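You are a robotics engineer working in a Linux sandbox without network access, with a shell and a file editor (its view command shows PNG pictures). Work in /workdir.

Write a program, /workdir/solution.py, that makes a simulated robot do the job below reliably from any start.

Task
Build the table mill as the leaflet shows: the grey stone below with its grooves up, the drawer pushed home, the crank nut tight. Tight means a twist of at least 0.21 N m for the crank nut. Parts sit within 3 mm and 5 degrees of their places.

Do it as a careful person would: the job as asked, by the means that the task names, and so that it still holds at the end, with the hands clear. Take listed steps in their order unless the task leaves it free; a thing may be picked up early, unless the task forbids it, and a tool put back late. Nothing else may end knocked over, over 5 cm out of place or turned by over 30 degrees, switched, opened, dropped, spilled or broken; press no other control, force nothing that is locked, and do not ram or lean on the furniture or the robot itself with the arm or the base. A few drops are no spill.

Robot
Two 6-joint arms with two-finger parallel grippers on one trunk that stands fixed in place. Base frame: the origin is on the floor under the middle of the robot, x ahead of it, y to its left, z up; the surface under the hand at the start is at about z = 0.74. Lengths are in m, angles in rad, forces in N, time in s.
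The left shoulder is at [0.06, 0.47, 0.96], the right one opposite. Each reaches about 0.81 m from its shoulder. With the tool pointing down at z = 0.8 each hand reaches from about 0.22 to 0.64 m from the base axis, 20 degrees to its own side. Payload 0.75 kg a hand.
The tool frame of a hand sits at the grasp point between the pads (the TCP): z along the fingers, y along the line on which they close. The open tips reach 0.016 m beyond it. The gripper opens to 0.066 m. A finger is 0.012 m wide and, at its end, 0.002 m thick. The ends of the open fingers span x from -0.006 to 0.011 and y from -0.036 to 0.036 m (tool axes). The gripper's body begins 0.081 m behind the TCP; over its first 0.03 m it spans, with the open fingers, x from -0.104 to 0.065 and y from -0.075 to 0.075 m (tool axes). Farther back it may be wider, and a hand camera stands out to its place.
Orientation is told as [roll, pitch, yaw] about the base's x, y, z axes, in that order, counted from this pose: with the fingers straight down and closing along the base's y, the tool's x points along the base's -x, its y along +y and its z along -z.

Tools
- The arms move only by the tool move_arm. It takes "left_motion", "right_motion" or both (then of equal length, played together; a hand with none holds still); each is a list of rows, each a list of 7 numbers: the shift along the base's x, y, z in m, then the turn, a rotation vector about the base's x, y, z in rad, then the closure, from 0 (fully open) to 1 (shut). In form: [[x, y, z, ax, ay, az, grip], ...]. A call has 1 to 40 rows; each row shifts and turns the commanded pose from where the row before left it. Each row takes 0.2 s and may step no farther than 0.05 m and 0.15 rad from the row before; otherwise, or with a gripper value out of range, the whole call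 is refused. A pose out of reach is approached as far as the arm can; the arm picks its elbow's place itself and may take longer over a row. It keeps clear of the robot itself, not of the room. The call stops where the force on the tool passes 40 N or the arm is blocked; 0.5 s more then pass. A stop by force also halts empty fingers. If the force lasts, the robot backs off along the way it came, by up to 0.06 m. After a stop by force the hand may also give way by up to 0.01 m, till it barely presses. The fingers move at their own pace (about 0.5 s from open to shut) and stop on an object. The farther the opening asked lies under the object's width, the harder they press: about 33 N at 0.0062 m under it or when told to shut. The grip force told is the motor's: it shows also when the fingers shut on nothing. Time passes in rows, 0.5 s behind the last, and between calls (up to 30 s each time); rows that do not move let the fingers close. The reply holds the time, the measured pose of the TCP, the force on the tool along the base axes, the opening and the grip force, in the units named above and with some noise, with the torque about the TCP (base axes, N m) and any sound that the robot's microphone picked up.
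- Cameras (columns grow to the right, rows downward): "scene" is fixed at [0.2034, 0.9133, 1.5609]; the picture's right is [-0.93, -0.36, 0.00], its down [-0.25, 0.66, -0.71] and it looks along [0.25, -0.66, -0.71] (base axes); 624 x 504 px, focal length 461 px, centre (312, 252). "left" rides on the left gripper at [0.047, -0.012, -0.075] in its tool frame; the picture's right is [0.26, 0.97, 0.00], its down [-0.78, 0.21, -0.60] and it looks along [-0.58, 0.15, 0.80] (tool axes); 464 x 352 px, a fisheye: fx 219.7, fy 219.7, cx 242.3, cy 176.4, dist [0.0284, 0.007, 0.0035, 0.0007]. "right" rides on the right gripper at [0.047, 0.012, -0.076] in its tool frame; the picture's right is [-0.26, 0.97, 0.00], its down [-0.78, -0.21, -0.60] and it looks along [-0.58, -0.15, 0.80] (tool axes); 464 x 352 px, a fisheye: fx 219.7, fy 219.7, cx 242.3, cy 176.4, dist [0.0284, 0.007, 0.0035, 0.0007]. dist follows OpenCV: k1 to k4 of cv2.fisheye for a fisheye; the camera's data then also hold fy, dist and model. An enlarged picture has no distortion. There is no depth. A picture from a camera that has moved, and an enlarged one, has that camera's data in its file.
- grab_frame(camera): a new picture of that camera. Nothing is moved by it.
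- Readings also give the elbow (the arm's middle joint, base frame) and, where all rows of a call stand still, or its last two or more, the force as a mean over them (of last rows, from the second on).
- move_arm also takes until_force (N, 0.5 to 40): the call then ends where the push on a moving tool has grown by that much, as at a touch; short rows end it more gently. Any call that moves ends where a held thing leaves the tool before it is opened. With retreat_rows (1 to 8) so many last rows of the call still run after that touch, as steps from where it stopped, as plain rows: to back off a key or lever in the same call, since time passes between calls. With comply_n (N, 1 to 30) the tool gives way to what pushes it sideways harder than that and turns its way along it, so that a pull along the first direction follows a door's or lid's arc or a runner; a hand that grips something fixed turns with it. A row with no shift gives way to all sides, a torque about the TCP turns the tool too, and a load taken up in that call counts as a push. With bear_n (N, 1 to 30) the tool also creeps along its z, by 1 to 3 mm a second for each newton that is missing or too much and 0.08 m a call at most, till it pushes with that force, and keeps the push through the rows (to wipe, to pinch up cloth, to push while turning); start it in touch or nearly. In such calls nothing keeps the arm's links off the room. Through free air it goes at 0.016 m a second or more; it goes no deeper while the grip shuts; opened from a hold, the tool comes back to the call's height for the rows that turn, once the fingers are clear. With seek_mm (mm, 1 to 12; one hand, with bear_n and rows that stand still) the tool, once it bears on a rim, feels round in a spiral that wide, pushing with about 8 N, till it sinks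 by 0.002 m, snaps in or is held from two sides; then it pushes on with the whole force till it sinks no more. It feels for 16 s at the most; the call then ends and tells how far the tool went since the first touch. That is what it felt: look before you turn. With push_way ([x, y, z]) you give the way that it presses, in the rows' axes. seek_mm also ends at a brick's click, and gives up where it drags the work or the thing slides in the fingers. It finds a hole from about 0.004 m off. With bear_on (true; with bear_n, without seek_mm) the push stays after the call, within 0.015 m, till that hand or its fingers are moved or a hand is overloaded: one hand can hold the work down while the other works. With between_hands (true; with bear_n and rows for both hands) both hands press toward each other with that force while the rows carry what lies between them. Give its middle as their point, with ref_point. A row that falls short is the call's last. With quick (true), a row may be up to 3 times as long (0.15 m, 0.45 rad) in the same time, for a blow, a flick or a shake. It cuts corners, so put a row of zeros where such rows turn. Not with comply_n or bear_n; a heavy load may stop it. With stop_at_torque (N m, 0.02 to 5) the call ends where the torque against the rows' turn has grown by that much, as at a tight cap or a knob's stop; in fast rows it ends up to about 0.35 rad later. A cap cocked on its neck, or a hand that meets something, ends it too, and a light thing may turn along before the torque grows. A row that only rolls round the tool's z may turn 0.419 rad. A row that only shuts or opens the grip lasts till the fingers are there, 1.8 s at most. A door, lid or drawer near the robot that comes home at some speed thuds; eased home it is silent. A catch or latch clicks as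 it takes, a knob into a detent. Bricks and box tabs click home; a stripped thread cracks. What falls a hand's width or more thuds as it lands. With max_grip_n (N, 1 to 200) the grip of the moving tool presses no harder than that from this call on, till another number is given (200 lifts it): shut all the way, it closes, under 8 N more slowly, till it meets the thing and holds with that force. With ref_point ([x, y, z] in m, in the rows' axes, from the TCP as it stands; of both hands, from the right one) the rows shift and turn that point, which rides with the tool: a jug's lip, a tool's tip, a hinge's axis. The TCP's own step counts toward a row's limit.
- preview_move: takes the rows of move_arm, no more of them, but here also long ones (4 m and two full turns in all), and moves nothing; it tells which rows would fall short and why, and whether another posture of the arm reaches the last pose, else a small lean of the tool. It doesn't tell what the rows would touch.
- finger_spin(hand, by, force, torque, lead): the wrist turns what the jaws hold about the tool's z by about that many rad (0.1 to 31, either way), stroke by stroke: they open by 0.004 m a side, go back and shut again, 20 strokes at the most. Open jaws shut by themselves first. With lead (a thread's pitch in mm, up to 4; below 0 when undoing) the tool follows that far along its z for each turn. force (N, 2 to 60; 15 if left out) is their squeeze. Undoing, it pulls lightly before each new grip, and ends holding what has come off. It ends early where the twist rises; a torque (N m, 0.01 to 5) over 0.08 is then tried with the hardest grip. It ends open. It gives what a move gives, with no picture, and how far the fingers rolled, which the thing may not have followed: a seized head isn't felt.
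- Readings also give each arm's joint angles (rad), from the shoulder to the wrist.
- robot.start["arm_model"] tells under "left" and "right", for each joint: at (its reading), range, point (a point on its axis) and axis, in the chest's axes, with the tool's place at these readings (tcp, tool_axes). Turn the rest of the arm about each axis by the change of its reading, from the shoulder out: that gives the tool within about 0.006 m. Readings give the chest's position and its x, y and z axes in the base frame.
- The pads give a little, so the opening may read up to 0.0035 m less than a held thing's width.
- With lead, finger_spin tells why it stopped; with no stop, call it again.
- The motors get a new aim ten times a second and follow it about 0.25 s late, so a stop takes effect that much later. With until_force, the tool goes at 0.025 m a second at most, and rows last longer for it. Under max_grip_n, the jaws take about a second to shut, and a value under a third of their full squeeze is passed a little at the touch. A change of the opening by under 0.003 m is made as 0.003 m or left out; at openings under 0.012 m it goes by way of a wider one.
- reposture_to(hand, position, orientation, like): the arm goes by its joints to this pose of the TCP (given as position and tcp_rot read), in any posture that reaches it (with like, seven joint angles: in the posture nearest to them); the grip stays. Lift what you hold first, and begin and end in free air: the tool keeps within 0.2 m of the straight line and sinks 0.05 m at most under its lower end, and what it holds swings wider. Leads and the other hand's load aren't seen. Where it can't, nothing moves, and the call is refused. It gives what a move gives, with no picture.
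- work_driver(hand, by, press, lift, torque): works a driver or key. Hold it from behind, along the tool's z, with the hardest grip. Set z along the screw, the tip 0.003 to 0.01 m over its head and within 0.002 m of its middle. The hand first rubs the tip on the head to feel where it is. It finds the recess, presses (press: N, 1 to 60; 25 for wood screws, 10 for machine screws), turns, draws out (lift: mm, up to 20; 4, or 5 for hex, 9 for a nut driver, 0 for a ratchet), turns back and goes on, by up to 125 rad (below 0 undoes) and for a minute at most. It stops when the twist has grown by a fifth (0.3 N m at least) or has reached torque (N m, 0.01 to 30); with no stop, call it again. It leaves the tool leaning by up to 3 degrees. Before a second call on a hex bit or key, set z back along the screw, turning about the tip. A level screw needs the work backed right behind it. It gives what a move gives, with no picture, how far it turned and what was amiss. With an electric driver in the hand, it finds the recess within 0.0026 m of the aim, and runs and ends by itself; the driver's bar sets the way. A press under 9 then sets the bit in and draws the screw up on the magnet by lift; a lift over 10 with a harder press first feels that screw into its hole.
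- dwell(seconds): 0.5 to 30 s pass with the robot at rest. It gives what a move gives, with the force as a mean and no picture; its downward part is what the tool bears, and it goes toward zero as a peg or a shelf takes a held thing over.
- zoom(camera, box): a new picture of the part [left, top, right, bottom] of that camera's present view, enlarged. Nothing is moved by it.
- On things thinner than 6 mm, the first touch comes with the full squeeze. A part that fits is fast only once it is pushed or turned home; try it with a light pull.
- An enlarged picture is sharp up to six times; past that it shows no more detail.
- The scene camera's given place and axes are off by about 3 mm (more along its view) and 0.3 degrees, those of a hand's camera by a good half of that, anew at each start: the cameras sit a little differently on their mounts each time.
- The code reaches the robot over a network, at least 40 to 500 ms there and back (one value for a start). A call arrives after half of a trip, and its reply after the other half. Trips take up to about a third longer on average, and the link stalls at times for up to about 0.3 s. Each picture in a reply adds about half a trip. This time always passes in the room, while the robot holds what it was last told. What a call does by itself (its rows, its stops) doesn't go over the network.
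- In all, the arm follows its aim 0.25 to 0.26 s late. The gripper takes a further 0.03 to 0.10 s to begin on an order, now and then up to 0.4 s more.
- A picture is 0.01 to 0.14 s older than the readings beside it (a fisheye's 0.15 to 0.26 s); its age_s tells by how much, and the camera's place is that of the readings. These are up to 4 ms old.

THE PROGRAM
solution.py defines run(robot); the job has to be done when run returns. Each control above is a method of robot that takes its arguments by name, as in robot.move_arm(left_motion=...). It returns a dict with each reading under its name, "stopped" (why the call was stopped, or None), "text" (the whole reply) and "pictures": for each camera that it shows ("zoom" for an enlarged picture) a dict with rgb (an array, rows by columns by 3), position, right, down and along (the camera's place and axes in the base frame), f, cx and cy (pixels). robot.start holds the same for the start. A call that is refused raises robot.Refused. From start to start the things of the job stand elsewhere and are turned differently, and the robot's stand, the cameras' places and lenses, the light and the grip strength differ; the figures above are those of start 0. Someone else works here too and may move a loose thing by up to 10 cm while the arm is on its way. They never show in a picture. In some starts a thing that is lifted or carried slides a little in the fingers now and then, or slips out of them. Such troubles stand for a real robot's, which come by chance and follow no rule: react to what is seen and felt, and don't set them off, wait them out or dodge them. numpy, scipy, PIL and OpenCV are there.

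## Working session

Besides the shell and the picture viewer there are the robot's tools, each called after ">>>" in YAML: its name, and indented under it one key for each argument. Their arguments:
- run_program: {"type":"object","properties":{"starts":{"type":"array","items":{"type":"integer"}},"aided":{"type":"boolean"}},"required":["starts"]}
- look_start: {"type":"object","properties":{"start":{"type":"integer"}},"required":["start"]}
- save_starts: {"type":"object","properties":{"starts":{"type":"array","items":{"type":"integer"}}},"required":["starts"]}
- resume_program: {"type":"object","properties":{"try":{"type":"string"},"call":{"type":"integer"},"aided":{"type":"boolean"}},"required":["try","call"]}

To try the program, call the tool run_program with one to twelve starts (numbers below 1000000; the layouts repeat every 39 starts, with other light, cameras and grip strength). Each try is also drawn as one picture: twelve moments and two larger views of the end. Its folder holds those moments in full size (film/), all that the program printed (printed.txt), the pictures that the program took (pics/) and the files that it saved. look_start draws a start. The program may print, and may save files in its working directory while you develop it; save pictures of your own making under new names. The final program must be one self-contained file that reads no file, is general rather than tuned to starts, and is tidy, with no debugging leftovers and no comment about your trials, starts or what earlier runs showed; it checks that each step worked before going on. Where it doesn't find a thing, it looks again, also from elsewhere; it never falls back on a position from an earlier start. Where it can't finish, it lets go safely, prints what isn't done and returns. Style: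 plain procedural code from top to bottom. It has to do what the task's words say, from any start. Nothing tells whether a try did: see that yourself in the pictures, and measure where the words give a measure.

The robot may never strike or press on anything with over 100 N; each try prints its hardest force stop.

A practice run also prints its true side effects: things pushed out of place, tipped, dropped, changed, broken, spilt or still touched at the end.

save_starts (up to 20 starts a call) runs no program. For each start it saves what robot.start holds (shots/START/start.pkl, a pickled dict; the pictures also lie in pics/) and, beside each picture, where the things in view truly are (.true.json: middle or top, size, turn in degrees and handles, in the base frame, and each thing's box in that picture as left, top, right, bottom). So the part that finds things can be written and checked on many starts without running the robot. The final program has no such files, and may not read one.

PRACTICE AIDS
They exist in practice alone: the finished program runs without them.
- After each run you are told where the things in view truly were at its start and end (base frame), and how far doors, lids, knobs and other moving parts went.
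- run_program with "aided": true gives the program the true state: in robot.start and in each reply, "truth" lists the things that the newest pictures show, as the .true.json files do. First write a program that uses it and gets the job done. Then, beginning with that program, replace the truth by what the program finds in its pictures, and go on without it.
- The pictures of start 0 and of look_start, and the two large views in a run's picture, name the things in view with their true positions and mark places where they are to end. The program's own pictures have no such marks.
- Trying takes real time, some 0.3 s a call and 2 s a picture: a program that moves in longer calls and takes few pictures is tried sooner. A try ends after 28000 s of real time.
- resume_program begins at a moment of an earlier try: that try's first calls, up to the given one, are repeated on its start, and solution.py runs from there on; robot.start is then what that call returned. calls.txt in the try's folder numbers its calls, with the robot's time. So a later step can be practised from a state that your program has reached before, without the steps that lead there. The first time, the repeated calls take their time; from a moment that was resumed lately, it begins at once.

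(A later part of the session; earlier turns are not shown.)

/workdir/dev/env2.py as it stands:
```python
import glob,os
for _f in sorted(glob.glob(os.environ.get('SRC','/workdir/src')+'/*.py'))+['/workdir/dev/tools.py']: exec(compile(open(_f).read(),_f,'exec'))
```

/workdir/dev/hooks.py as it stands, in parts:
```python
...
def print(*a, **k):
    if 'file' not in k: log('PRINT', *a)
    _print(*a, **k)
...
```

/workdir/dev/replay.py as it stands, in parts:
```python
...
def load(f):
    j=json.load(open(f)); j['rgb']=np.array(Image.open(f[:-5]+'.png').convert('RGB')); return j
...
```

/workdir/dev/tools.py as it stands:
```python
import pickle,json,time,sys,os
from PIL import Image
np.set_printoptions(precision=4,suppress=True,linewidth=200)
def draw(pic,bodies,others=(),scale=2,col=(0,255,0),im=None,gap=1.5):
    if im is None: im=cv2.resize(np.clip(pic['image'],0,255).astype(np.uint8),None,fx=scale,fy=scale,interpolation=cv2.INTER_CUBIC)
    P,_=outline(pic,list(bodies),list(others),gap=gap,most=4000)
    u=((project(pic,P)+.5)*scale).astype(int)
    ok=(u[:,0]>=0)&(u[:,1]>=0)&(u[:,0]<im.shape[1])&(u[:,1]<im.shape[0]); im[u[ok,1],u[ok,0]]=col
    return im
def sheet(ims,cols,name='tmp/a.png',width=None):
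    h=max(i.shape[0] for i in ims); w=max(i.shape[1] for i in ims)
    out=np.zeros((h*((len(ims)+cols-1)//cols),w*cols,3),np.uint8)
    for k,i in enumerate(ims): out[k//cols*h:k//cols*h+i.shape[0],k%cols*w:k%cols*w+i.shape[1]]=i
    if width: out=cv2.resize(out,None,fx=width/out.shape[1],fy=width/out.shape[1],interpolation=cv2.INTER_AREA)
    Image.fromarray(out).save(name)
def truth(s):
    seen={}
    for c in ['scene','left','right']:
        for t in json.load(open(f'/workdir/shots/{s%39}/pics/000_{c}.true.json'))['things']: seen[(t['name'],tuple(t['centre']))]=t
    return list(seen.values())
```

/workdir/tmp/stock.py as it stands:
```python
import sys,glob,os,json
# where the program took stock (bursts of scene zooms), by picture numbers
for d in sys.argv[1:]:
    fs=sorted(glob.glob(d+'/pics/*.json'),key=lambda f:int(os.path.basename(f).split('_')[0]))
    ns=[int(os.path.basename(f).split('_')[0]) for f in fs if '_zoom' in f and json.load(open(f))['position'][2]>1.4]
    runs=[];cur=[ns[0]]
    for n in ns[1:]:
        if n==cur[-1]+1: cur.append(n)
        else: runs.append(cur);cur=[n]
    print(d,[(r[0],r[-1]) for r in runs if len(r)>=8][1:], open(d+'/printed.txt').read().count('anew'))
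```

View /workdir/tmp/a.png

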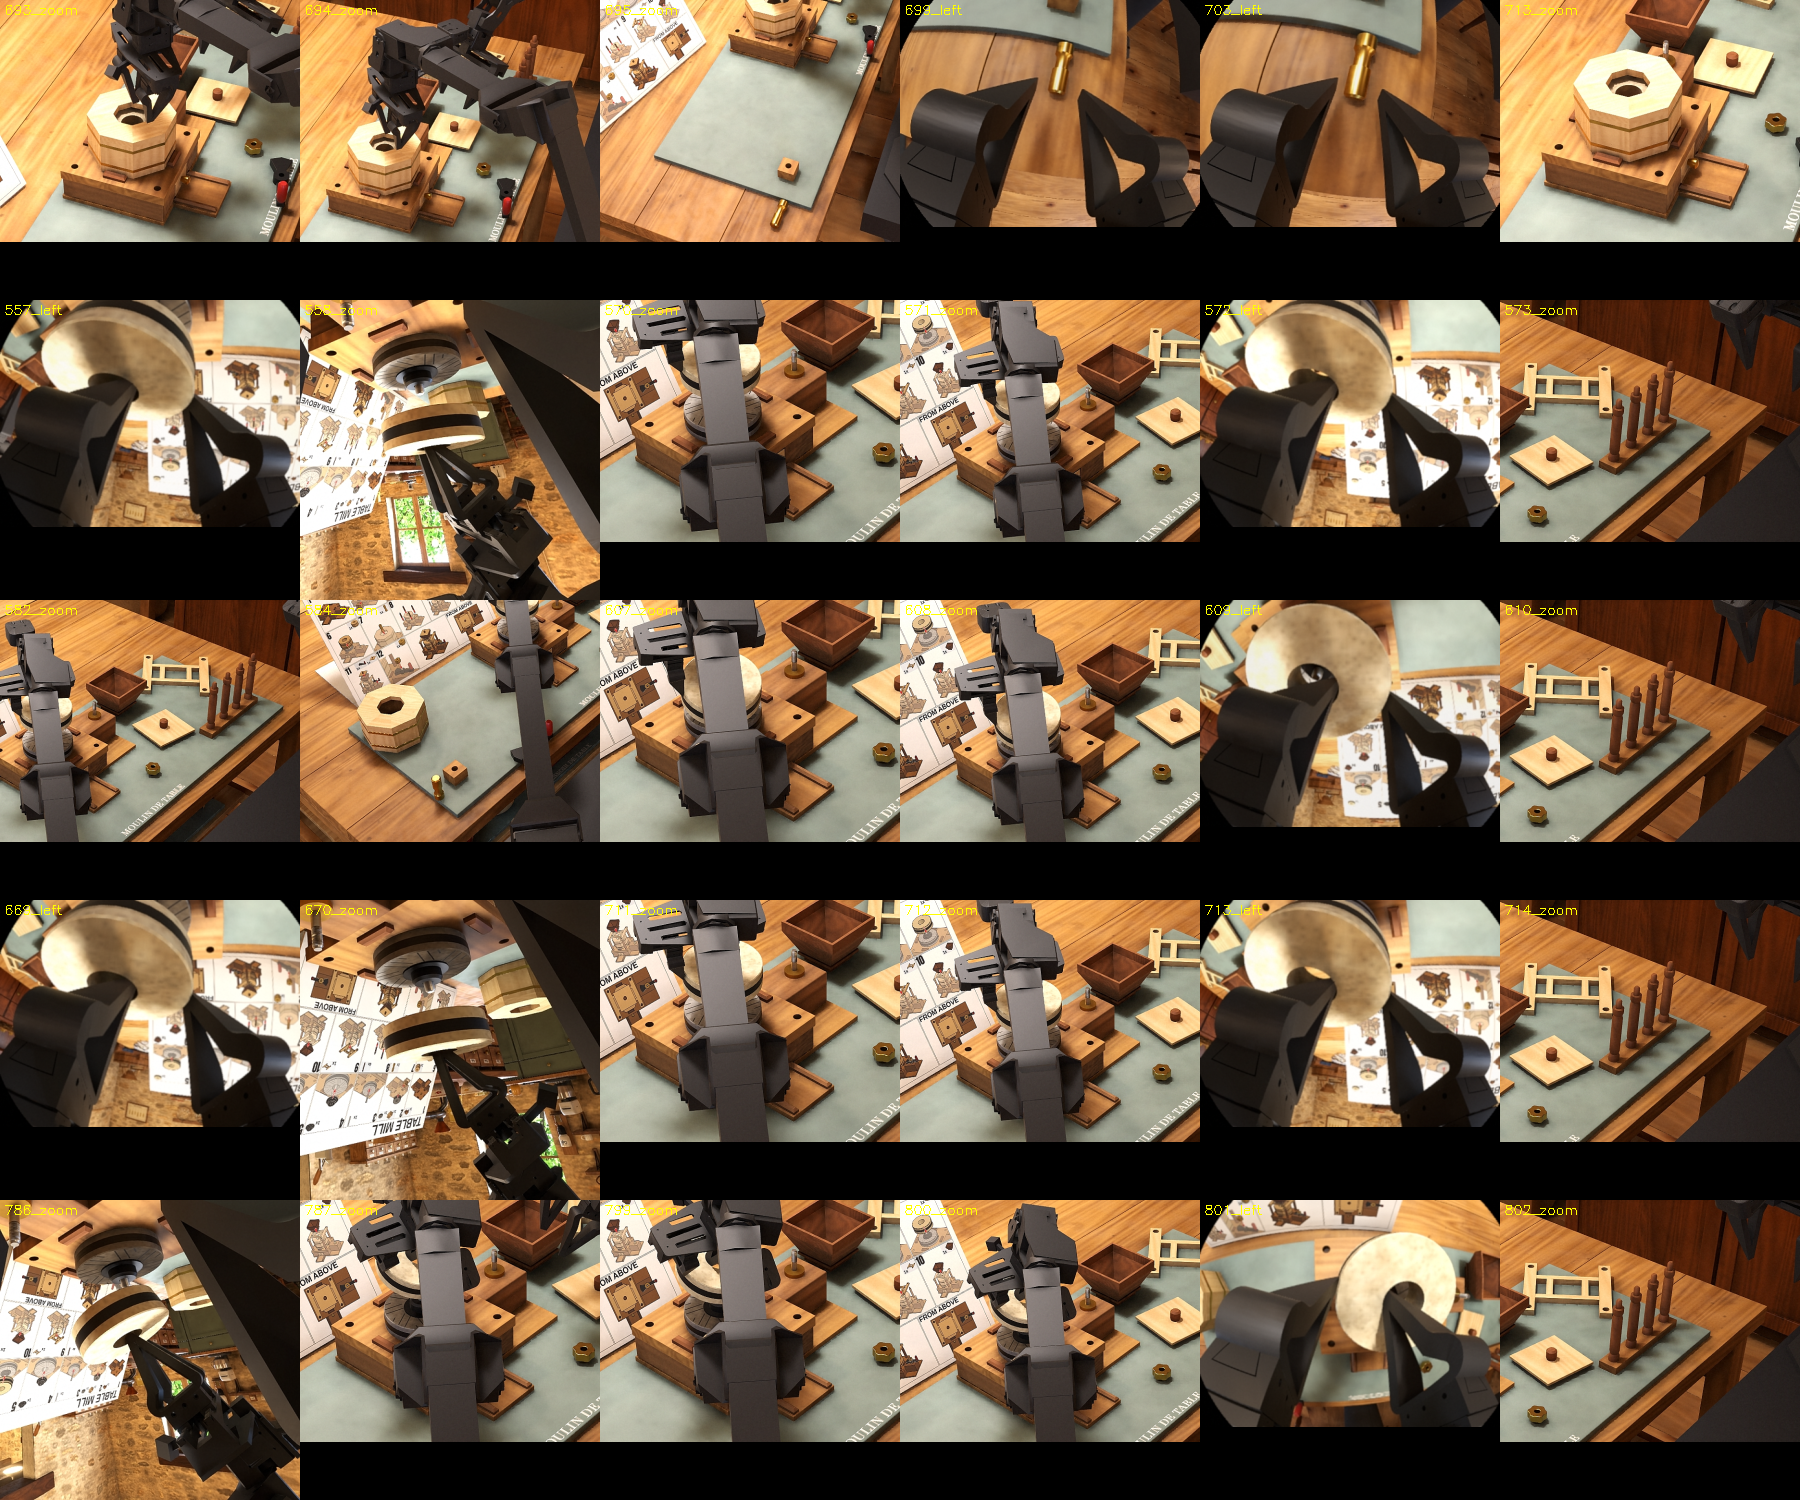

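>>> run_program:
  starts: [215,216,217,218,219,220,221,222,223,224]
  aided: false

```text
start 215: the program ran to its end; ended at 2120 s after 1421 calls; force stops 0; side effects: none; picture: runs/057_start215/film.png
truly, at the start (base frame, m): flour drawer middle [0.316, -0.111, 0.768], turned 98.0 degrees; bed stone middle [0.593, 0.349, 0.764], turned -166.0 degrees; mill spindle middle [0.35, 0.52, 0.784], turned -90.0 degrees; iron rynd middle [0.314, 0.441, 0.759], turned 52.0 degrees; runner stone middle [0.415, 0.335, 0.767], turned -90.0 degrees; stone case middle [0.571, 0.53, 0.789], turned -4.0 degrees; brass damsel middle [0.425, 0.457, 0.779], turned 102.0 degrees; turned leg middle [0.35, -0.165, 0.817], turned -90.0 degrees; turned leg middle [0.35, -0.215, 0.817], turned -90.0 degrees; turned leg middle [0.35, -0.265, 0.817], turned -90.0 degrees; turned leg middle [0.35, -0.315, 0.817], turned -90.0 degrees; hopper frame middle [0.492, -0.331, 0.758], turned -174.0 degrees; mill hopper middle [0.565, -0.105, 0.788], turned -90.0 degrees; hopper lid middle [0.455, -0.075, 0.767], turned -90.0 degrees; crank handle middle [0.318, 0.248, 0.775], turned 87.0 degrees; crank nut middle [0.36, 0.025, 0.761], turned -90.0 degrees
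truly, at the end (base frame, m): flour drawer middle [0.466, 0.153, 0.776], turned -91.0 degrees; runner stone middle [0.524, 0.154, 0.853], turned 14.0 degrees; stone case middle [0.523, 0.153, 0.849], turned -1.0 degrees; brass damsel middle [0.525, 0.152, 0.877], turned -39.0 degrees; turned leg middle [0.591, 0.085, 0.862], turned -31.0 degrees; turned leg middle [0.593, 0.221, 0.862], turned -105.0 degrees; turned leg middle [0.458, 0.223, 0.862], turned 15.0 degrees; turned leg middle [0.456, 0.086, 0.862], turned -149.0 degrees; hopper frame middle [0.525, 0.154, 0.918], turned -91.0 degrees; mill hopper middle [0.524, 0.153, 0.946], turned 89.0 degrees; hopper lid middle [0.524, 0.153, 0.99], turned -91.0 degrees; crank handle middle [0.522, 0.006, 0.841], turned -93.0 degrees; crank nut middle [0.522, 0.013, 0.841], turned -138.0 degrees
The mill is built and its nut is tight.

start 216: the program ran to its end; ended at 2408 s after 1362 calls; force stops 0; side effects: none; picture: runs/057_start216/film.png
truly, at the start (base frame, m): flour drawer middle [0.299, -0.07, 0.768], turned -89.0 degrees; bed stone middle [0.56, 0.335, 0.764], turned -90.0 degrees; mill spindle middle [0.35, 0.52, 0.784], turned -90.0 degrees; iron rynd middle [0.32, 0.329, 0.759], turned -155.0 degrees; runner stone middle [0.415, 0.335, 0.767], turned -90.0 degrees; stone case middle [0.583, 0.486, 0.789], turned -159.0 degrees; brass damsel middle [0.399, 0.561, 0.779], turned -23.0 degrees; turned leg middle [0.35, -0.165, 0.817], turned -90.0 degrees; turned leg middle [0.35, -0.215, 0.817], turned -90.0 degrees; turned leg middle [0.35, -0.265, 0.817], turned -90.0 degrees; turned leg middle [0.35, -0.315, 0.817], turned -90.0 degrees; hopper frame middle [0.549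, -0.3, 0.758], turned -133.0 degrees; mill hopper middle [0.6, -0.102, 0.788], turned 53.0 degrees; hopper lid middle [0.468, -0.101, 0.767], turned -2.0 degrees; crank handle middle [0.31, 0.597, 0.772], turned 39.0 degrees; crank nut middle [0.36, 0.025, 0.761], turned -90.0 degrees
truly, at the end (base frame, m): flour drawer middle [0.467, 0.155, 0.776], turned -90.0 degrees; stone case middle [0.525, 0.156, 0.849], turned 135.0 degrees; brass damsel middle [0.526, 0.156, 0.877], turned 9.0 degrees; turned leg middle [0.594, 0.088, 0.862], turned -30.0 degrees; turned leg middle [0.593, 0.224, 0.862], turned -91.0 degrees; turned leg middle [0.458, 0.224, 0.862], turned -121.0 degrees; turned leg middle [0.457, 0.087, 0.862], turned 28.0 degrees; hopper frame middle [0.525, 0.156, 0.918], turned -90.0 degrees; mill hopper middle [0.525, 0.156, 0.946], turned -180.0 degrees; hopper lid middle [0.525, 0.156, 0.99], turned 1.0 degrees; crank handle middle [0.526, 0.007, 0.841], turned -89.0 degrees; crank nut middle [0.357, 0.007, 0.765], turned -31.0 degrees
Trying anew: the right arm stopped in row 7 (right hand): the held thing left the tool.
Trying anew: the nut is not where it should be.
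Trying anew: no hand can get at the nut.
Trying anew: no hand can get at the nut.
Trying anew: the nut is not where it should be.
Trying anew: no hand can get at the nut.
Trying anew: no hand can get at the nut.
Trying anew: no hand can get at the nut.
Trying anew: no hand can get at the nut.
Not done: nut, tightening.

start 217: the program ran to its end; ended at 2098 s after 1546 calls; force stops 0; side effects: none; picture: runs/057_start217/film.png
truly, at the start (base frame, m): flour drawer middle [0.293, -0.072, 0.768], turned 159.0 degrees; bed stone middle [0.56, 0.335, 0.764], turned -90.0 degrees; mill spindle middle [0.35, 0.52, 0.784], turned -90.0 degrees; iron rynd middle [0.304, 0.114, 0.759], turned -168.0 degrees; runner stone middle [0.433, 0.314, 0.767], turned -170.0 degrees; stone case middle [0.441, 0.547, 0.789], turned -89.0 degrees; brass damsel middle [0.323, 0.487, 0.779], turned 142.0 degrees; turned leg middle [0.35, -0.165, 0.817], turned -90.0 degrees; turned leg middle [0.35, -0.215, 0.817], turned -90.0 degrees; turned leg middle [0.35, -0.265, 0.817], turned -90.0 degrees; turned leg middle [0.35, -0.315, 0.817], turned -90.0 degrees; hopper frame middle [0.517, -0.309, 0.758], turned 179.0 degrees; mill hopper middle [0.565, -0.105, 0.788], turned -90.0 degrees; hopper lid middle [0.455, -0.075, 0.767], turned -90.0 degrees; crank handle middle [0.316, 0.336, 0.775], turned -90.0 degrees; crank nut middle [0.36, 0.025, 0.761], turned -90.0 degrees
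truly, at the end (base frame, m): flour drawer middle [0.467, 0.155, 0.776], turned -90.0 degrees; runner stone middle [0.527, 0.154, 0.853], turned 72.0 degrees; stone case middle [0.524, 0.154, 0.849], turned -46.0 degrees; brass damsel middle [0.525, 0.156, 0.877], turned -16.0 degrees; turned leg middle [0.593, 0.086, 0.862], turned -33.0 degrees; turned leg middle [0.594, 0.223, 0.862], turned -105.0 degrees; turned leg middle [0.458, 0.223, 0.862], turned -120.0 degrees; turned leg middle [0.456, 0.087, 0.862], turned 32.0 degrees; hopper frame middle [0.525, 0.154, 0.918], turned -90.0 degrees; mill hopper middle [0.526, 0.155, 0.946], turned 0.0 degrees; hopper lid middle [0.526, 0.155, 0.99], turned -90.0 degrees; crank handle middle [0.524, 0.007, 0.841], turned -91.0 degrees; crank nut middle [0.525, 0.015, 0.841], turned -133.0 degrees
The mill is built and its nut is tight.

start 218: the program ran to its end; ended at 2464 s after 1603 calls; force stops 0; side effects: none; picture: runs/057_start218/film.png
truly, at the start (base frame, m): flour drawer middle [0.3, 0.182, 0.768], turned 54.0 degrees; bed stone middle [0.571, 0.351, 0.764], turned -58.0 degrees; mill spindle middle [0.35, 0.52, 0.784], turned -90.0 degrees; iron rynd middle [0.319, 0.47, 0.759], turned 80.0 degrees; runner stone middle [0.415, 0.335, 0.767], turned -90.0 degrees; stone case middle [0.584, 0.532, 0.789], turned 72.0 degrees; brass damsel middle [0.375, 0.577, 0.779], turned 128.0 degrees; turned leg middle [0.35, -0.165, 0.817], turned -90.0 degrees; turned leg middle [0.35, -0.215, 0.817], turned -90.0 degrees; turned leg middle [0.35, -0.265, 0.817], turned -90.0 degrees; turned leg middle [0.35, -0.315, 0.817], turned -90.0 degrees; hopper frame middle [0.484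, -0.269, 0.758], turned -109.0 degrees; mill hopper middle [0.695, -0.082, 0.778], turned 18.0 degrees; hopper lid middle [0.455, -0.075, 0.767], turned -90.0 degrees; crank handle middle [0.282, 0.316, 0.775], turned -77.0 degrees; crank nut middle [0.36, 0.025, 0.761], turned -90.0 degrees
truly, at the end (base frame, m): flour drawer middle [0.467, 0.156, 0.776], turned -90.0 degrees; iron rynd middle [0.525, 0.156, 0.843], turned -99.0 degrees; runner stone middle [0.525, 0.155, 0.853], turned 122.0 degrees; stone case middle [0.525, 0.155, 0.849], turned 0.0 degrees; brass damsel middle [0.525, 0.155, 0.877], turned 159.0 degrees; turned leg middle [0.592, 0.086, 0.862], turned -63.0 degrees; turned leg middle [0.593, 0.222, 0.862], turned -92.0 degrees; turned leg middle [0.457, 0.223, 0.862], turned -121.0 degrees; turned leg middle [0.456, 0.086, 0.862], turned 29.0 degrees; hopper frame middle [0.526, 0.154, 0.918], turned -90.0 degrees; mill hopper middle [0.525, 0.154, 0.946], turned 179.0 degrees; hopper lid middle [0.526, 0.155, 0.99], turned -91.0 degrees; crank handle middle [0.525, 0.006, 0.841], turned -92.0 degrees; crank nut middle [0.524, 0.014, 0.841], turned -134.0 degrees
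The mill is built and its nut is tight.

start 219: the program ran to its end; ended at 1529 s after 1006 calls; force stops 0; side effects: none; picture: runs/057_start219/film.png
truly, at the start (base frame, m): flour drawer middle [0.345, -0.111, 0.768], turned 97.0 degrees; bed stone middle [0.546, 0.346, 0.764], turned 176.0 degrees; mill spindle middle [0.35, 0.52, 0.784], turned -90.0 degrees; iron rynd middle [0.294, 0.571, 0.759], turned 6.0 degrees; runner stone middle [0.415, 0.335, 0.767], turned -90.0 degrees; stone case middle [0.571, 0.52, 0.789], turned 16.0 degrees; brass damsel middle [0.469, 0.455, 0.779], turned 80.0 degrees; turned leg middle [0.35, -0.165, 0.817], turned -90.0 degrees; turned leg middle [0.35, -0.215, 0.817], turned -90.0 degrees; turned leg middle [0.35, -0.265, 0.817], turned -90.0 degrees; turned leg middle [0.35, -0.315, 0.817], turned -90.0 degrees; hopper frame middle [0.59, -0.26, 0.758], turned -177.0 degrees; mill hopper middle [0.565, -0.105, 0.788], turned -90.0 degrees; hopper lid middle [0.455, -0.075, 0.767], turned -90.0 degrees; crank handle middle [0.29, 0.444, 0.775], turned 93.0 degrees; crank nut middle [0.36, 0.025, 0.761], turned -90.0 degrees
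truly, at the end (base frame, m): flour drawer middle [0.467, 0.154, 0.776], turned -90.0 degrees; runner stone middle [0.523, 0.155, 0.853], turned 165.0 degrees; stone case middle [0.524, 0.156, 0.849], turned -135.0 degrees; brass damsel middle [0.524, 0.155, 0.877], turned 110.0 degrees; turned leg middle [0.593, 0.087, 0.862], turned -31.0 degrees; turned leg middle [0.592, 0.224, 0.862], turned -89.0 degrees; turned leg middle [0.457, 0.224, 0.862], turned -121.0 degrees; turned leg middle [0.457, 0.087, 0.862], turned 29.0 degrees; hopper frame middle [0.59, -0.26, 0.758], turned -177.0 degrees; mill hopper middle [0.565, -0.105, 0.788], turned -90.0 degrees; hopper lid middle [0.455, -0.075, 0.767], turned -90.0 degrees; crank handle middle [0.29, 0.445, 0.775], turned 93.0 degrees; crank nut middle [0.36, 0.025, 0.761], turned -90.0 degrees
Trying anew: the left arm stopped in row 15 (left hand): the held thing left the tool.
Trying anew: no hand can get at the frame.
Trying anew: no hand can get at the frame.
Trying anew: no hand can get at the frame.
Trying anew: no hand can get at the frame.
Trying anew: no hand can get at the frame.
Trying anew: no hand can get at the frame.
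Trying anew: no hand can get at the frame.
Trying anew: no hand can get at the frame.
Trying anew: no hand can get at the frame.
Not done: frame, hopper, crank, lid, nut, tightening.

start 220: the program ran to its end; ended at 2050 s after 1394 calls; force stops 0; side effects: none; picture: runs/057_start220/film.png
truly, at the start (base frame, m): flour drawer middle [0.333, -0.078, 0.768], turned 67.0 degrees; bed stone middle [0.602, 0.351, 0.764], turned 81.0 degrees; mill spindle middle [0.35, 0.52, 0.784], turned -90.0 degrees; iron rynd middle [0.339, 0.589, 0.756], turned 104.0 degrees; runner stone middle [0.415, 0.335, 0.767], turned -90.0 degrees; stone case middle [0.574, 0.57, 0.789], turned 38.0 degrees; brass damsel middle [0.443, 0.462, 0.779], turned -5.0 degrees; turned leg middle [0.35, -0.165, 0.817], turned -90.0 degrees; turned leg middle [0.35, -0.215, 0.817], turned -90.0 degrees; turned leg middle [0.35, -0.265, 0.817], turned -90.0 degrees; turned leg middle [0.35, -0.315, 0.817], turned -90.0 degrees; hopper frame middle [0.577, -0.304, 0.758], turned -153.0 degrees; mill hopper middle [0.565, -0.105, 0.788], turned -90.0 degrees; hopper lid middle [0.455, -0.075, 0.767], turned -90.0 degrees; crank handle middle [0.292, 0.446, 0.775], turned -114.0 degrees; crank nut middle [0.36, 0.025, 0.761], turned -90.0 degrees
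truly, at the end (base frame, m): flour drawer middle [0.467, 0.153, 0.776], turned -90.0 degrees; runner stone middle [0.526, 0.153, 0.853], turned 165.0 degrees; stone case middle [0.525, 0.154, 0.849], turned -1.0 degrees; brass damsel middle [0.525, 0.154, 0.877], turned -113.0 degrees; turned leg middle [0.593, 0.086, 0.862], turned -31.0 degrees; turned leg middle [0.593, 0.222, 0.862], turned -106.0 degrees; turned leg middle [0.458, 0.223, 0.862], turned -15.0 degrees; turned leg middle [0.457, 0.087, 0.862], turned -152.0 degrees; hopper frame middle [0.526, 0.154, 0.918], turned -90.0 degrees; mill hopper middle [0.526, 0.154, 0.946], turned 0.0 degrees; hopper lid middle [0.526, 0.154, 0.99], turned -91.0 degrees; crank handle middle [0.525, 0.007, 0.841], turned -91.0 degrees; crank nut middle [0.525, 0.015, 0.841], turned -135.0 degrees
The mill is built and its nut is tight.

start 221: the program ran to its end; ended at 2247 s after 1711 calls; force stops 0; side effects: none; picture: runs/057_start221/film.png
truly, at the start (base frame, m): flour drawer middle [0.339, -0.123, 0.768], turned -62.0 degrees; bed stone middle [0.655, 0.306, 0.764], turned 72.0 degrees; mill spindle middle [0.4, 0.47, 0.784], turned -90.0 degrees; iron rynd middle [0.335, 0.393, 0.759], turned 52.0 degrees; runner stone middle [0.479, 0.285, 0.767], turned 165.0 degrees; stone case middle [0.65, 0.515, 0.786], turned -56.0 degrees; brass damsel middle [0.331, 0.472, 0.779], turned 126.0 degrees; turned leg middle [0.4, -0.215, 0.817], turned -90.0 degrees; turned leg middle [0.4, -0.265, 0.817], turned -90.0 degrees; turned leg middle [0.4, -0.315, 0.817], turned -90.0 degrees; turned leg middle [0.4, -0.365, 0.817], turned -90.0 degrees; hopper frame middle [0.519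, -0.389, 0.758], turned 78.0 degrees; mill hopper middle [0.675, -0.254, 0.788], turned 89.0 degrees; hopper lid middle [0.497, -0.167, 0.767], turned 113.0 degrees; crank handle middle [0.366, 0.286, 0.775], turned -90.0 degrees; crank nut middle [0.41, -0.025, 0.761], turned -90.0 degrees
truly, at the end (base frame, m): flour drawer middle [0.517, 0.104, 0.776], turned -90.0 degrees; stone case middle [0.574, 0.105, 0.849], turned -90.0 degrees; brass damsel middle [0.574, 0.107, 0.877], turned -79.0 degrees; turned leg middle [0.642, 0.037, 0.862], turned -33.0 degrees; turned leg middle [0.643, 0.174, 0.862], turned -75.0 degrees; turned leg middle [0.507, 0.174, 0.862], turned -16.0 degrees; turned leg middle [0.506, 0.037, 0.862], turned -152.0 degrees; hopper frame middle [0.574, 0.106, 0.918], turned 90.0 degrees; mill hopper middle [0.574, 0.107, 0.946], turned 180.0 degrees; hopper lid middle [0.574, 0.106, 0.99], turned 180.0 degrees; crank handle middle [0.574, -0.044, 0.841], turned -91.0 degrees; crank nut middle [0.575, -0.035, 0.841], turned -134.0 degrees
Trying anew: the bed is not where it should be.
The mill is built and its nut is tight.

start 222: the program ran to its end; ended at 2543 s after 1545 calls; force stops 0; side effects: none; picture: runs/057_start222/film.png
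truly, at the start (base frame, m): flour drawer middle [0.336, -0.119, 0.768], turned -35.0 degrees; bed stone middle [0.662, 0.28, 0.764], turned 4.0 degrees; mill spindle middle [0.4, 0.47, 0.784], turned -90.0 degrees; iron rynd middle [0.368, 0.391, 0.759], turned -164.0 degrees; runner stone middle [0.41, 0.287, 0.767], turned -107.0 degrees; stone case middle [0.617, 0.454, 0.789], turned 44.0 degrees; brass damsel middle [0.446, 0.515, 0.779], turned 9.0 degrees; turned leg middle [0.4, -0.215, 0.817], turned -90.0 degrees; turned leg middle [0.4, -0.265, 0.817], turned -90.0 degrees; turned leg middle [0.4, -0.315, 0.817], turned -90.0 degrees; turned leg middle [0.4, -0.365, 0.817], turned -90.0 degrees; hopper frame middle [0.58, -0.377, 0.758], turned 34.0 degrees; mill hopper middle [0.646, -0.144, 0.788], turned 3.0 degrees; hopper lid middle [0.505, -0.125, 0.767], turned -90.0 degrees; crank handle middle [0.307, 0.497, 0.766], turned -93.0 degrees; crank nut middle [0.41, -0.025, 0.761], turned -90.0 degrees
truly, at the end (base frame, m): flour drawer middle [0.517, 0.105, 0.776], turned -90.0 degrees; runner stone middle [0.575, 0.105, 0.853], turned 14.0 degrees; stone case middle [0.574, 0.106, 0.849], turned -45.0 degrees; brass damsel middle [0.575, 0.105, 0.877], turned 37.0 degrees; turned leg middle [0.643, 0.173, 0.862], turned -88.0 degrees; turned leg middle [0.507, 0.173, 0.862], turned 13.0 degrees; turned leg middle [0.507, 0.037, 0.862], turned 14.0 degrees; hopper frame middle [0.575, 0.105, 0.918], turned 90.0 degrees; mill hopper middle [0.575, 0.104, 0.946], turned 90.0 degrees; hopper lid middle [0.574, 0.105, 0.99], turned -90.0 degrees; crank handle middle [0.576, -0.044, 0.841], turned -91.0 degrees; crank nut middle [0.575, -0.035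, 0.841], turned -129.0 degrees
The mill is built and its nut is tight.

start 223: the program ran to its end; ended at 2102 s after 1492 calls; force stops 0; side effects: none; picture: runs/057_start223/film.png
truly, at the start (base frame, m): flour drawer middle [0.288, -0.123, 0.768], turned -17.0 degrees; bed stone middle [0.529, 0.369, 0.764], turned -106.0 degrees; mill spindle middle [0.35, 0.52, 0.784], turned -90.0 degrees; iron rynd middle [0.385, 0.457, 0.759], turned 129.0 degrees; runner stone middle [0.304, 0.215, 0.767], turned 92.0 degrees; stone case middle [0.589, 0.56, 0.787], turned 40.0 degrees; brass damsel middle [0.45, 0.481, 0.779], turned 157.0 degrees; turned leg middle [0.35, -0.165, 0.817], turned -90.0 degrees; turned leg middle [0.35, -0.215, 0.817], turned -90.0 degrees; turned leg middle [0.35, -0.265, 0.817], turned -90.0 degrees; turned leg middle [0.35, -0.315, 0.817], turned -90.0 degrees; hopper frame middle [0.581, -0.279, 0.758], turned 171.0 degrees; mill hopper middle [0.581, -0.109, 0.788], turned -94.0 degrees; hopper lid middle [0.44, -0.106, 0.767], turned 176.0 degrees; crank handle middle [0.376, 0.342, 0.775], turned -48.0 degrees; crank nut middle [0.36, 0.025, 0.761], turned -90.0 degrees
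truly, at the end (base frame, m): flour drawer middle [0.467, 0.154, 0.776], turned -90.0 degrees; runner stone middle [0.526, 0.155, 0.853], turned 15.0 degrees; stone case middle [0.526, 0.155, 0.849], turned -1.0 degrees; brass damsel middle [0.526, 0.155, 0.877], turned -174.0 degrees; turned leg middle [0.593, 0.222, 0.862], turned -105.0 degrees; turned leg middle [0.458, 0.222, 0.862], turned -119.0 degrees; turned leg middle [0.457, 0.087, 0.862], turned 59.0 degrees; hopper frame middle [0.525, 0.154, 0.918], turned -90.0 degrees; mill hopper middle [0.526, 0.153, 0.946], turned 0.0 degrees; hopper lid middle [0.527, 0.154, 0.99], turned -90.0 degrees; crank handle middle [0.526, 0.006, 0.841], turned -88.0 degrees; crank nut middle [0.525, 0.014, 0.841], turned -74.0 degrees
Trying anew: the runner is not where it should be.
Trying anew: the lid is not where it should be.
The mill is built and its nut is tight.

start 224: the program ran to its end; ended at 2624 s after 1565 calls; force stops 0; side effects: none; picture: runs/057_start224/film.png
truly, at the start (base frame, m): flour drawer middle [0.339, 0.035, 0.768], turned -65.0 degrees; bed stone middle [0.622, 0.318, 0.764], turned -157.0 degrees; mill spindle middle [0.4, 0.47, 0.784], turned -90.0 degrees; iron rynd middle [0.373, 0.197, 0.759], turned -85.0 degrees; runner stone middle [0.465, 0.285, 0.767], turned -90.0 degrees; stone case middle [0.579, 0.485, 0.789], turned 77.0 degrees; brass damsel middle [0.404, 0.512, 0.779], turned 114.0 degrees; turned leg middle [0.4, -0.215, 0.817], turned -90.0 degrees; turned leg middle [0.4, -0.265, 0.817], turned -90.0 degrees; turned leg middle [0.4, -0.315, 0.817], turned -90.0 degrees; turned leg middle [0.4, -0.365, 0.817], turned -90.0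 degrees; hopper frame middle [0.542, -0.374, 0.758], turned 13.0 degrees; mill hopper middle [0.615, -0.155, 0.788], turned -90.0 degrees; hopper lid middle [0.505, -0.125, 0.767], turned -90.0 degrees; crank handle middle [0.342, 0.294, 0.775], turned 108.0 degrees; crank nut middle [0.41, -0.025, 0.761], turned -90.0 degrees
truly, at the end (base frame, m): flour drawer middle [0.517, 0.105, 0.776], turned -90.0 degrees; iron rynd middle [0.575, 0.105, 0.843], turned -146.0 degrees; runner stone middle [0.575, 0.104, 0.853], turned -14.0 degrees; stone case middle [0.574, 0.105, 0.849], turned -1.0 degrees; brass damsel middle [0.575, 0.103, 0.877], turned 150.0 degrees; turned leg middle [0.643, 0.172, 0.862], turned -100.0 degrees; turned leg middle [0.507, 0.172, 0.862], turned 20.0 degrees; turned leg middle [0.507, 0.037, 0.862], turned -150.0 degrees; hopper frame middle [0.575, 0.104, 0.918], turned 90.0 degrees; mill hopper middle [0.574, 0.104, 0.946], turned -1.0 degrees; hopper lid middle [0.575, 0.105, 0.99], turned 0.0 degrees; crank handle middle [0.574, -0.044, 0.841], turned -90.0 degrees; crank nut middle [0.574, -0.036, 0.841], turned -137.0 degrees
Trying anew: the left arm stopped in row 4 (left hand): the held thing left the tool.
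The mill is built and its nut is tight.
```

```bash
cd /workdir; python3 tmp/stock.py runs/057_start216 runs/057_start219 runs/057_start224; for s in 216 219; do ls runs/057_start$s/pics | grep png | sort -n | tail -150 | tr '\n' ' ' | sed 's/.png//g; s/_zoom/z/g'; echo; done
```

```text
runs/057_start216 [(1246, 1256), (1267, 1277), (1287, 1297), (1350, 1360), (1370, 1380), (1391, 1401), (1411, 1421)] 9
runs/057_start219 [(452, 462), (944, 956), (963, 972), (975, 987), (990, 1002), (1005, 1017), (1020, 1031), (1036, 1048)] 10
runs/057_start224 [(479, 489)] 1
1184z 1185z 1186z 1187z 1188z 1189z 1190z 1191z 1192z 1195_right 1197_right 1200_left 1202_left 1206_right 1208_right 1211_left 1213_left 1216_right 1218_right 1221_right 1223_right 1227_left 1229_left 1232_left 1234_left 1235z 1236z 1238_right 1239z 1240z 1246z 1247z 1248z 1249z 1250z 1251z 1252z 1253z 1254z 1255z 1256z 1260_right 1262_right 1263z 1264z 1267z 1268z 1269z 1270z 1271z 1272z 1273z 1274z 1275z 1276z 1277z 1280_right 1282_right 1283z 1284z 1287z 1288z 1289z 1290z 1291z 1292z 1293z 1294z 1295z 1296z 1297z 1300_right 1302_right 1305_left 1307_left 1311_right 1313_right 1316_right 1318_right 1321_left 1323_left 1326_right 1328_right 1331_left 1333_left 1337_left 1339_left 1340z 1341z 1343_right 1350z 1351z 1352z 1353z 1354z 1355z 1356z 1357z 1358z 1359z 1360z 1363_right 1365_right 1366z 1367z 1370z 1371z 1372z 1373z 1374z 1375z 1376z 1377z 1378z 1379z 1380z 1383_right 1385_right 1386z 1387z 1391z 1392z 1393z 1394z 1395z 1396z 1397z 1398z 1399z 1400z 1401z 1404_right 1406_right 1407z 1408z 1411z 1412z 1413z 1414z 1415z 1416z 1417z 1418z 1419z 1420z 1421z 1424_right 1426_right 1427z 1428z 
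823_left 833_left 834z 837_left 838z 839z 843_left 844z 845z 851_left 852z 853z 858_left 859z 860z 870_left 871z 872z 873z 874z 875z 876z 878_right 879z 884_right 893_right 894z 897_right 898z 899z 903_right 904z 905z 915_right 916z 917z 921_right 922z 923z 932_right 933z 934z 935z 936z 937z 938z 944z 945z 946z 947z 948z 949z 950z 951z 952z 953z 954z 955z 956z 959z 960z 961z 963z 964z 965z 966z 967z 968z 969z 970z 971z 972z 975z 976z 977z 978z 979z 980z 981z 982z 983z 984z 985z 986z 987z 990z 991z 992z 993z 994z 995z 996z 997z 998z 999z 1000z 1001z 1002z 1005z 1006z 1007z 1008z 1009z 1010z 1011z 1012z 1013z 1014z 1015z 1016z 1017z 1020z 1021z 1022z 1023z 1024z 1025z 1026z 1027z 1028z 1029z 1030z 1031z 1033z 1036z 1037z 1038z 1039z 1040z 1041z 1042z 1043z 1044z 1045z 1046z 1047z 1048z 1051z 1052z 1053z 1054z 1055z 1056z 1057z 1058z 1059z 1060z 1061z 1062z 1063z 
```

View /workdir/runs/057_start219/film.png

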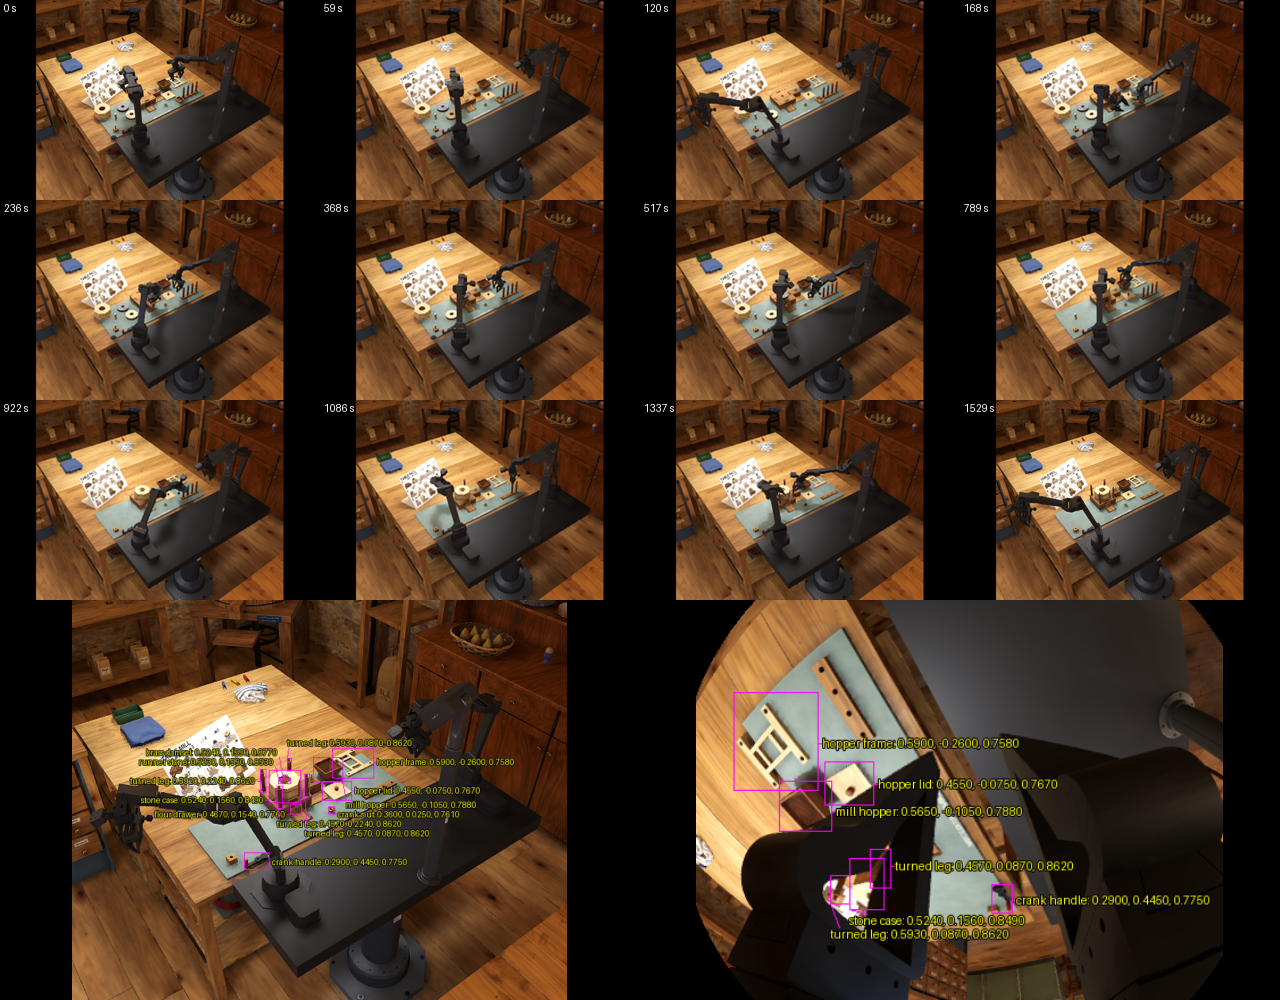

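>>> save_starts:
  starts: [219,216]

```text
shots/219: start.pkl, pics/000_scene.true.json, pics/000_right.true.json, pics/000_left.true.json
shots/216: start.pkl, pics/000_scene.true.json, pics/000_right.true.json, pics/000_left.true.json
```

```bash
cd /workdir && cat dev/mock.py tmp/t2.py tmp/s1.py; cat dev/replay.py | head -60
```

```text
exec(open('/workdir/dev/env2.py').read())
NAME={'flour drawer':'drawer','bed stone':'bed','mill spindle':'spindle','iron rynd':'rynd','runner stone':'runner','stone case':'case','brass damsel':'damsel','turned leg':'leg','hopper frame':'frame','mill hopper':'hopper','hopper lid':'lid','crank handle':'crank','crank nut':'nut'}
YAW0={'drawer':90,'frame':90}
class Fake: pass
def load_start(s):
    r=Fake(); r.start=pickle.load(open(f'/workdir/shots/{s}/start.pkl','rb')); PLACE.clear(); connect(r); return r
def true_places(s):
    ts=truth(s); sp=[t for t in ts if t['name']=='mill spindle'][0]['centre']; off=np.r_[sp[0]-.35,sp[1]-.52,0]
    B=pose(np.array([.525,.155,.752])+off)
    out=dict(base=B,mat=B,rack=B@pose([-.175,-.395,0]),block=B@pose([-.175,.365,0]))
    keep=dict(PLACE); PLACE.update(out)
    for k in range(4): out[f'leg{k+1}']=out['rack']@pose([0,.075-.05*k,0])
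    for t in ts:
        n=NAME[t['name']]
        if n=='leg': continue
        m=MESH[n]; R=rot_z((t['yaw']+YAW0.get(n,0))*DEG)
        if t['tilt']>45: R=R@min(rests(n),key=lambda R:abs(np.degrees(np.arccos(R[2,2]))-t['tilt']))
        c=np.r_[t['centre'][:2],.752]+R@(m['mass_centre']-m['centre'])*[1,1,0]
        out[n]=laid(m,R,c[None])[0] if t['tilt'] else pose(np.r_[t['centre'][:2],.752]-R@(m['centre']*[1,1,0]),R)
    PLACE.clear(); PLACE.update(keep)
    return out
def load_state(path):
    s = pickle.load(open(path, 'rb')); ARM.update(s['ARM']); PLACE.clear(); PLACE.update(s['PLACE']); RIG.update(s['RIG'])
def load_pic(path):
    d=json.load(open(path[:-4]+'.json')); d=d.get('camera',d) if isinstance(d.get('camera'),dict) else d
    d['rgb']=np.array(Image.open(path).convert('RGB')); p=picture(d); p['image']=d['rgb']; cam=path.split('_')[-1][:-4]
    if cam in ARM:
        take_reading(cam,p['T']@inv(ARM[cam]['told_mount'])); p['T']=lens_of(cam)['T']; p['robot']=robot_in_view(cam)
    return p
exec(open('dev/mock.py').read())
def tl(T): return round(np.degrees(np.arccos(-T[2,2])))
only=[a for a in sys.argv[1:] if not a.isdigit()]
for s in [int(a) for a in sys.argv[1:] if a.isdigit()]:
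    load_start(s); PLACE.update(true_places(s)); out=[]
    for name,(_,rise,_) in STEPS.items():
        if name not in PLACE: continue
        seat=seat_of(name); seats=seat@twins(name); t=time.time(); rise=rise*MM+.02
        if not only or kind(name) in only:
            cost,tk=plan_fetching(name,seats,rise); txt=f'{name}:{cost:.1f}'
            if tk:
                h=tk['hand']; txt+=f" {h[0]}{tl(PLACE[name]@tk['G'])}"; hold=inv(tk['G']),tk['width']
                c,p=plan_setting(h,name,seats,rise,hold)
                if c>12:
                    c,p=plan_passing(h,name,finishing(name,seats,rise),hold)
                    if p and 'taking' in p: txt+=f" >H{tl(seat@p['taking']['G'])}"
                    elif p: txt+=f" >S{(p['seat'][:2,3]*1e3).round().astype(int)}"
            out.append(txt+(f' ({time.time()-t:.0f}s)' if time.time()-t>4 else ''))
        PLACE[name]=seat if name!='drawer' else seat@pose([.069,0,0])
    if not only or 'strokes' in only:
        t=time.time()
        try:
            r=plan_strokes(); out.append(f"strokes {r[0][0]} tilt {tl(r[1])} az {np.degrees(heading(r[1][:3,2])):.0f} camz {r[1][2,0]:.2f} ({time.time()-t:.0f}s)")
        except Setback as e: out.append(str(e))
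    print(s,' | '.join(out),flush=True)
import glob, pickle, sys
exec(''.join(open(f).read() for f in sorted(glob.glob('/workdir/src/*.py'))))
np.set_printoptions(precision=2, suppress=True, linewidth=200)
def restore(path):
    s = pickle.load(open(path, 'rb')); ARM.update(s['ARM']); PLACE.update(s['PLACE']); RIG.update(s['RIG'])
import os,sys,glob,json,pickle
os.environ['OMP_NUM_THREADS']=os.environ['OPENBLAS_NUM_THREADS']='1'
import numpy as np
from PIL import Image
d=os.path.abspath(sys.argv[1]); s=int(d.split('start')[-1])
out=f'/workdir/tmp/re_start{s}'; os.makedirs(out,exist_ok=True); os.chdir(out)
exec(open('/workdir/solution.py').read())
def load(f):
    j=json.load(open(f)); j['rgb']=np.array(Image.open(f[:-5]+'.png').convert('RGB')); return j
files=sorted(f for f in glob.glob(d+'/pics/*.json') if 'true' not in f and '/000_' not in f)
class R:
    Refused=ValueError
    start=pickle.load(open(f'/workdir/shots/{s}/start.pkl','rb'))
    def move_arm(s_,**k):
        r=dict(stopped=None,text='')
        for h,a in ARM.items():
            q=a['aim']-a['slack'] if h+'_motion' in k else a['q']
            T=chain(h,q)[0]
            r[h+'_position']=T[:3,3]; r[h+'_tcp_rot']=Rotation.from_matrix(T[:3,:3]@TOOL_DOWN.T).as_euler('xyz'); r[h+'_width']=0.066*(1-a['grip']); r[h+'_wrist_force']=r[h+'_ft_torque']=[0,0,0]
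        return r
    def grab_frame(s_,camera):
        if not files: raise RuntimeError('no more')
        return dict(pictures={camera:load(files.pop(0))},text='')
    def zoom(s_,camera,box): return dict(pictures=dict(zoom=load(files.pop(0))),text='')
connect(Proxy(R()))
try: survey()
except RuntimeError as e: log('stopped',e)
log('END'); pickle.dump(PLACE,open('place.pkl','wb'))
```

```bash
cd /workdir && export OMP_NUM_THREADS=1 OPENBLAS_NUM_THREADS=1; cat dev/env2.py | head -20; python3 - <<'E'
import pickle,numpy as np
for s in (219,216,24,21,0):
    st=pickle.load(open(f'shots/{s}/start.pkl','rb'))
    print(s,[np.round(np.add(st['chest position'],st['arm_model'][h]['point'][1]),3) for h in ('left','right')])
E
python3 tmp/t2.py 219 24 frame
```

```text
import glob,os
for _f in sorted(glob.glob(os.environ.get('SRC','/workdir/src')+'/*.py'))+['/workdir/dev/tools.py']: exec(compile(open(_f).read(),_f,'exec'))
219 [array([0.06, 0.47, 0.96]), array([ 0.06, -0.47,  0.96])]
216 [array([0.06, 0.47, 0.96]), array([ 0.06, -0.47,  0.96])]
24 [array([0.06, 0.47, 0.96]), array([ 0.06, -0.47,  0.96])]
21 [array([0.06, 0.47, 0.96]), array([ 0.06, -0.47,  0.96])]
0 [array([0.06, 0.47, 0.96]), array([ 0.06, -0.47,  0.96])]
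219 frame:7.0 r0 >H30
24 frame:7.0 r0 >H30
```

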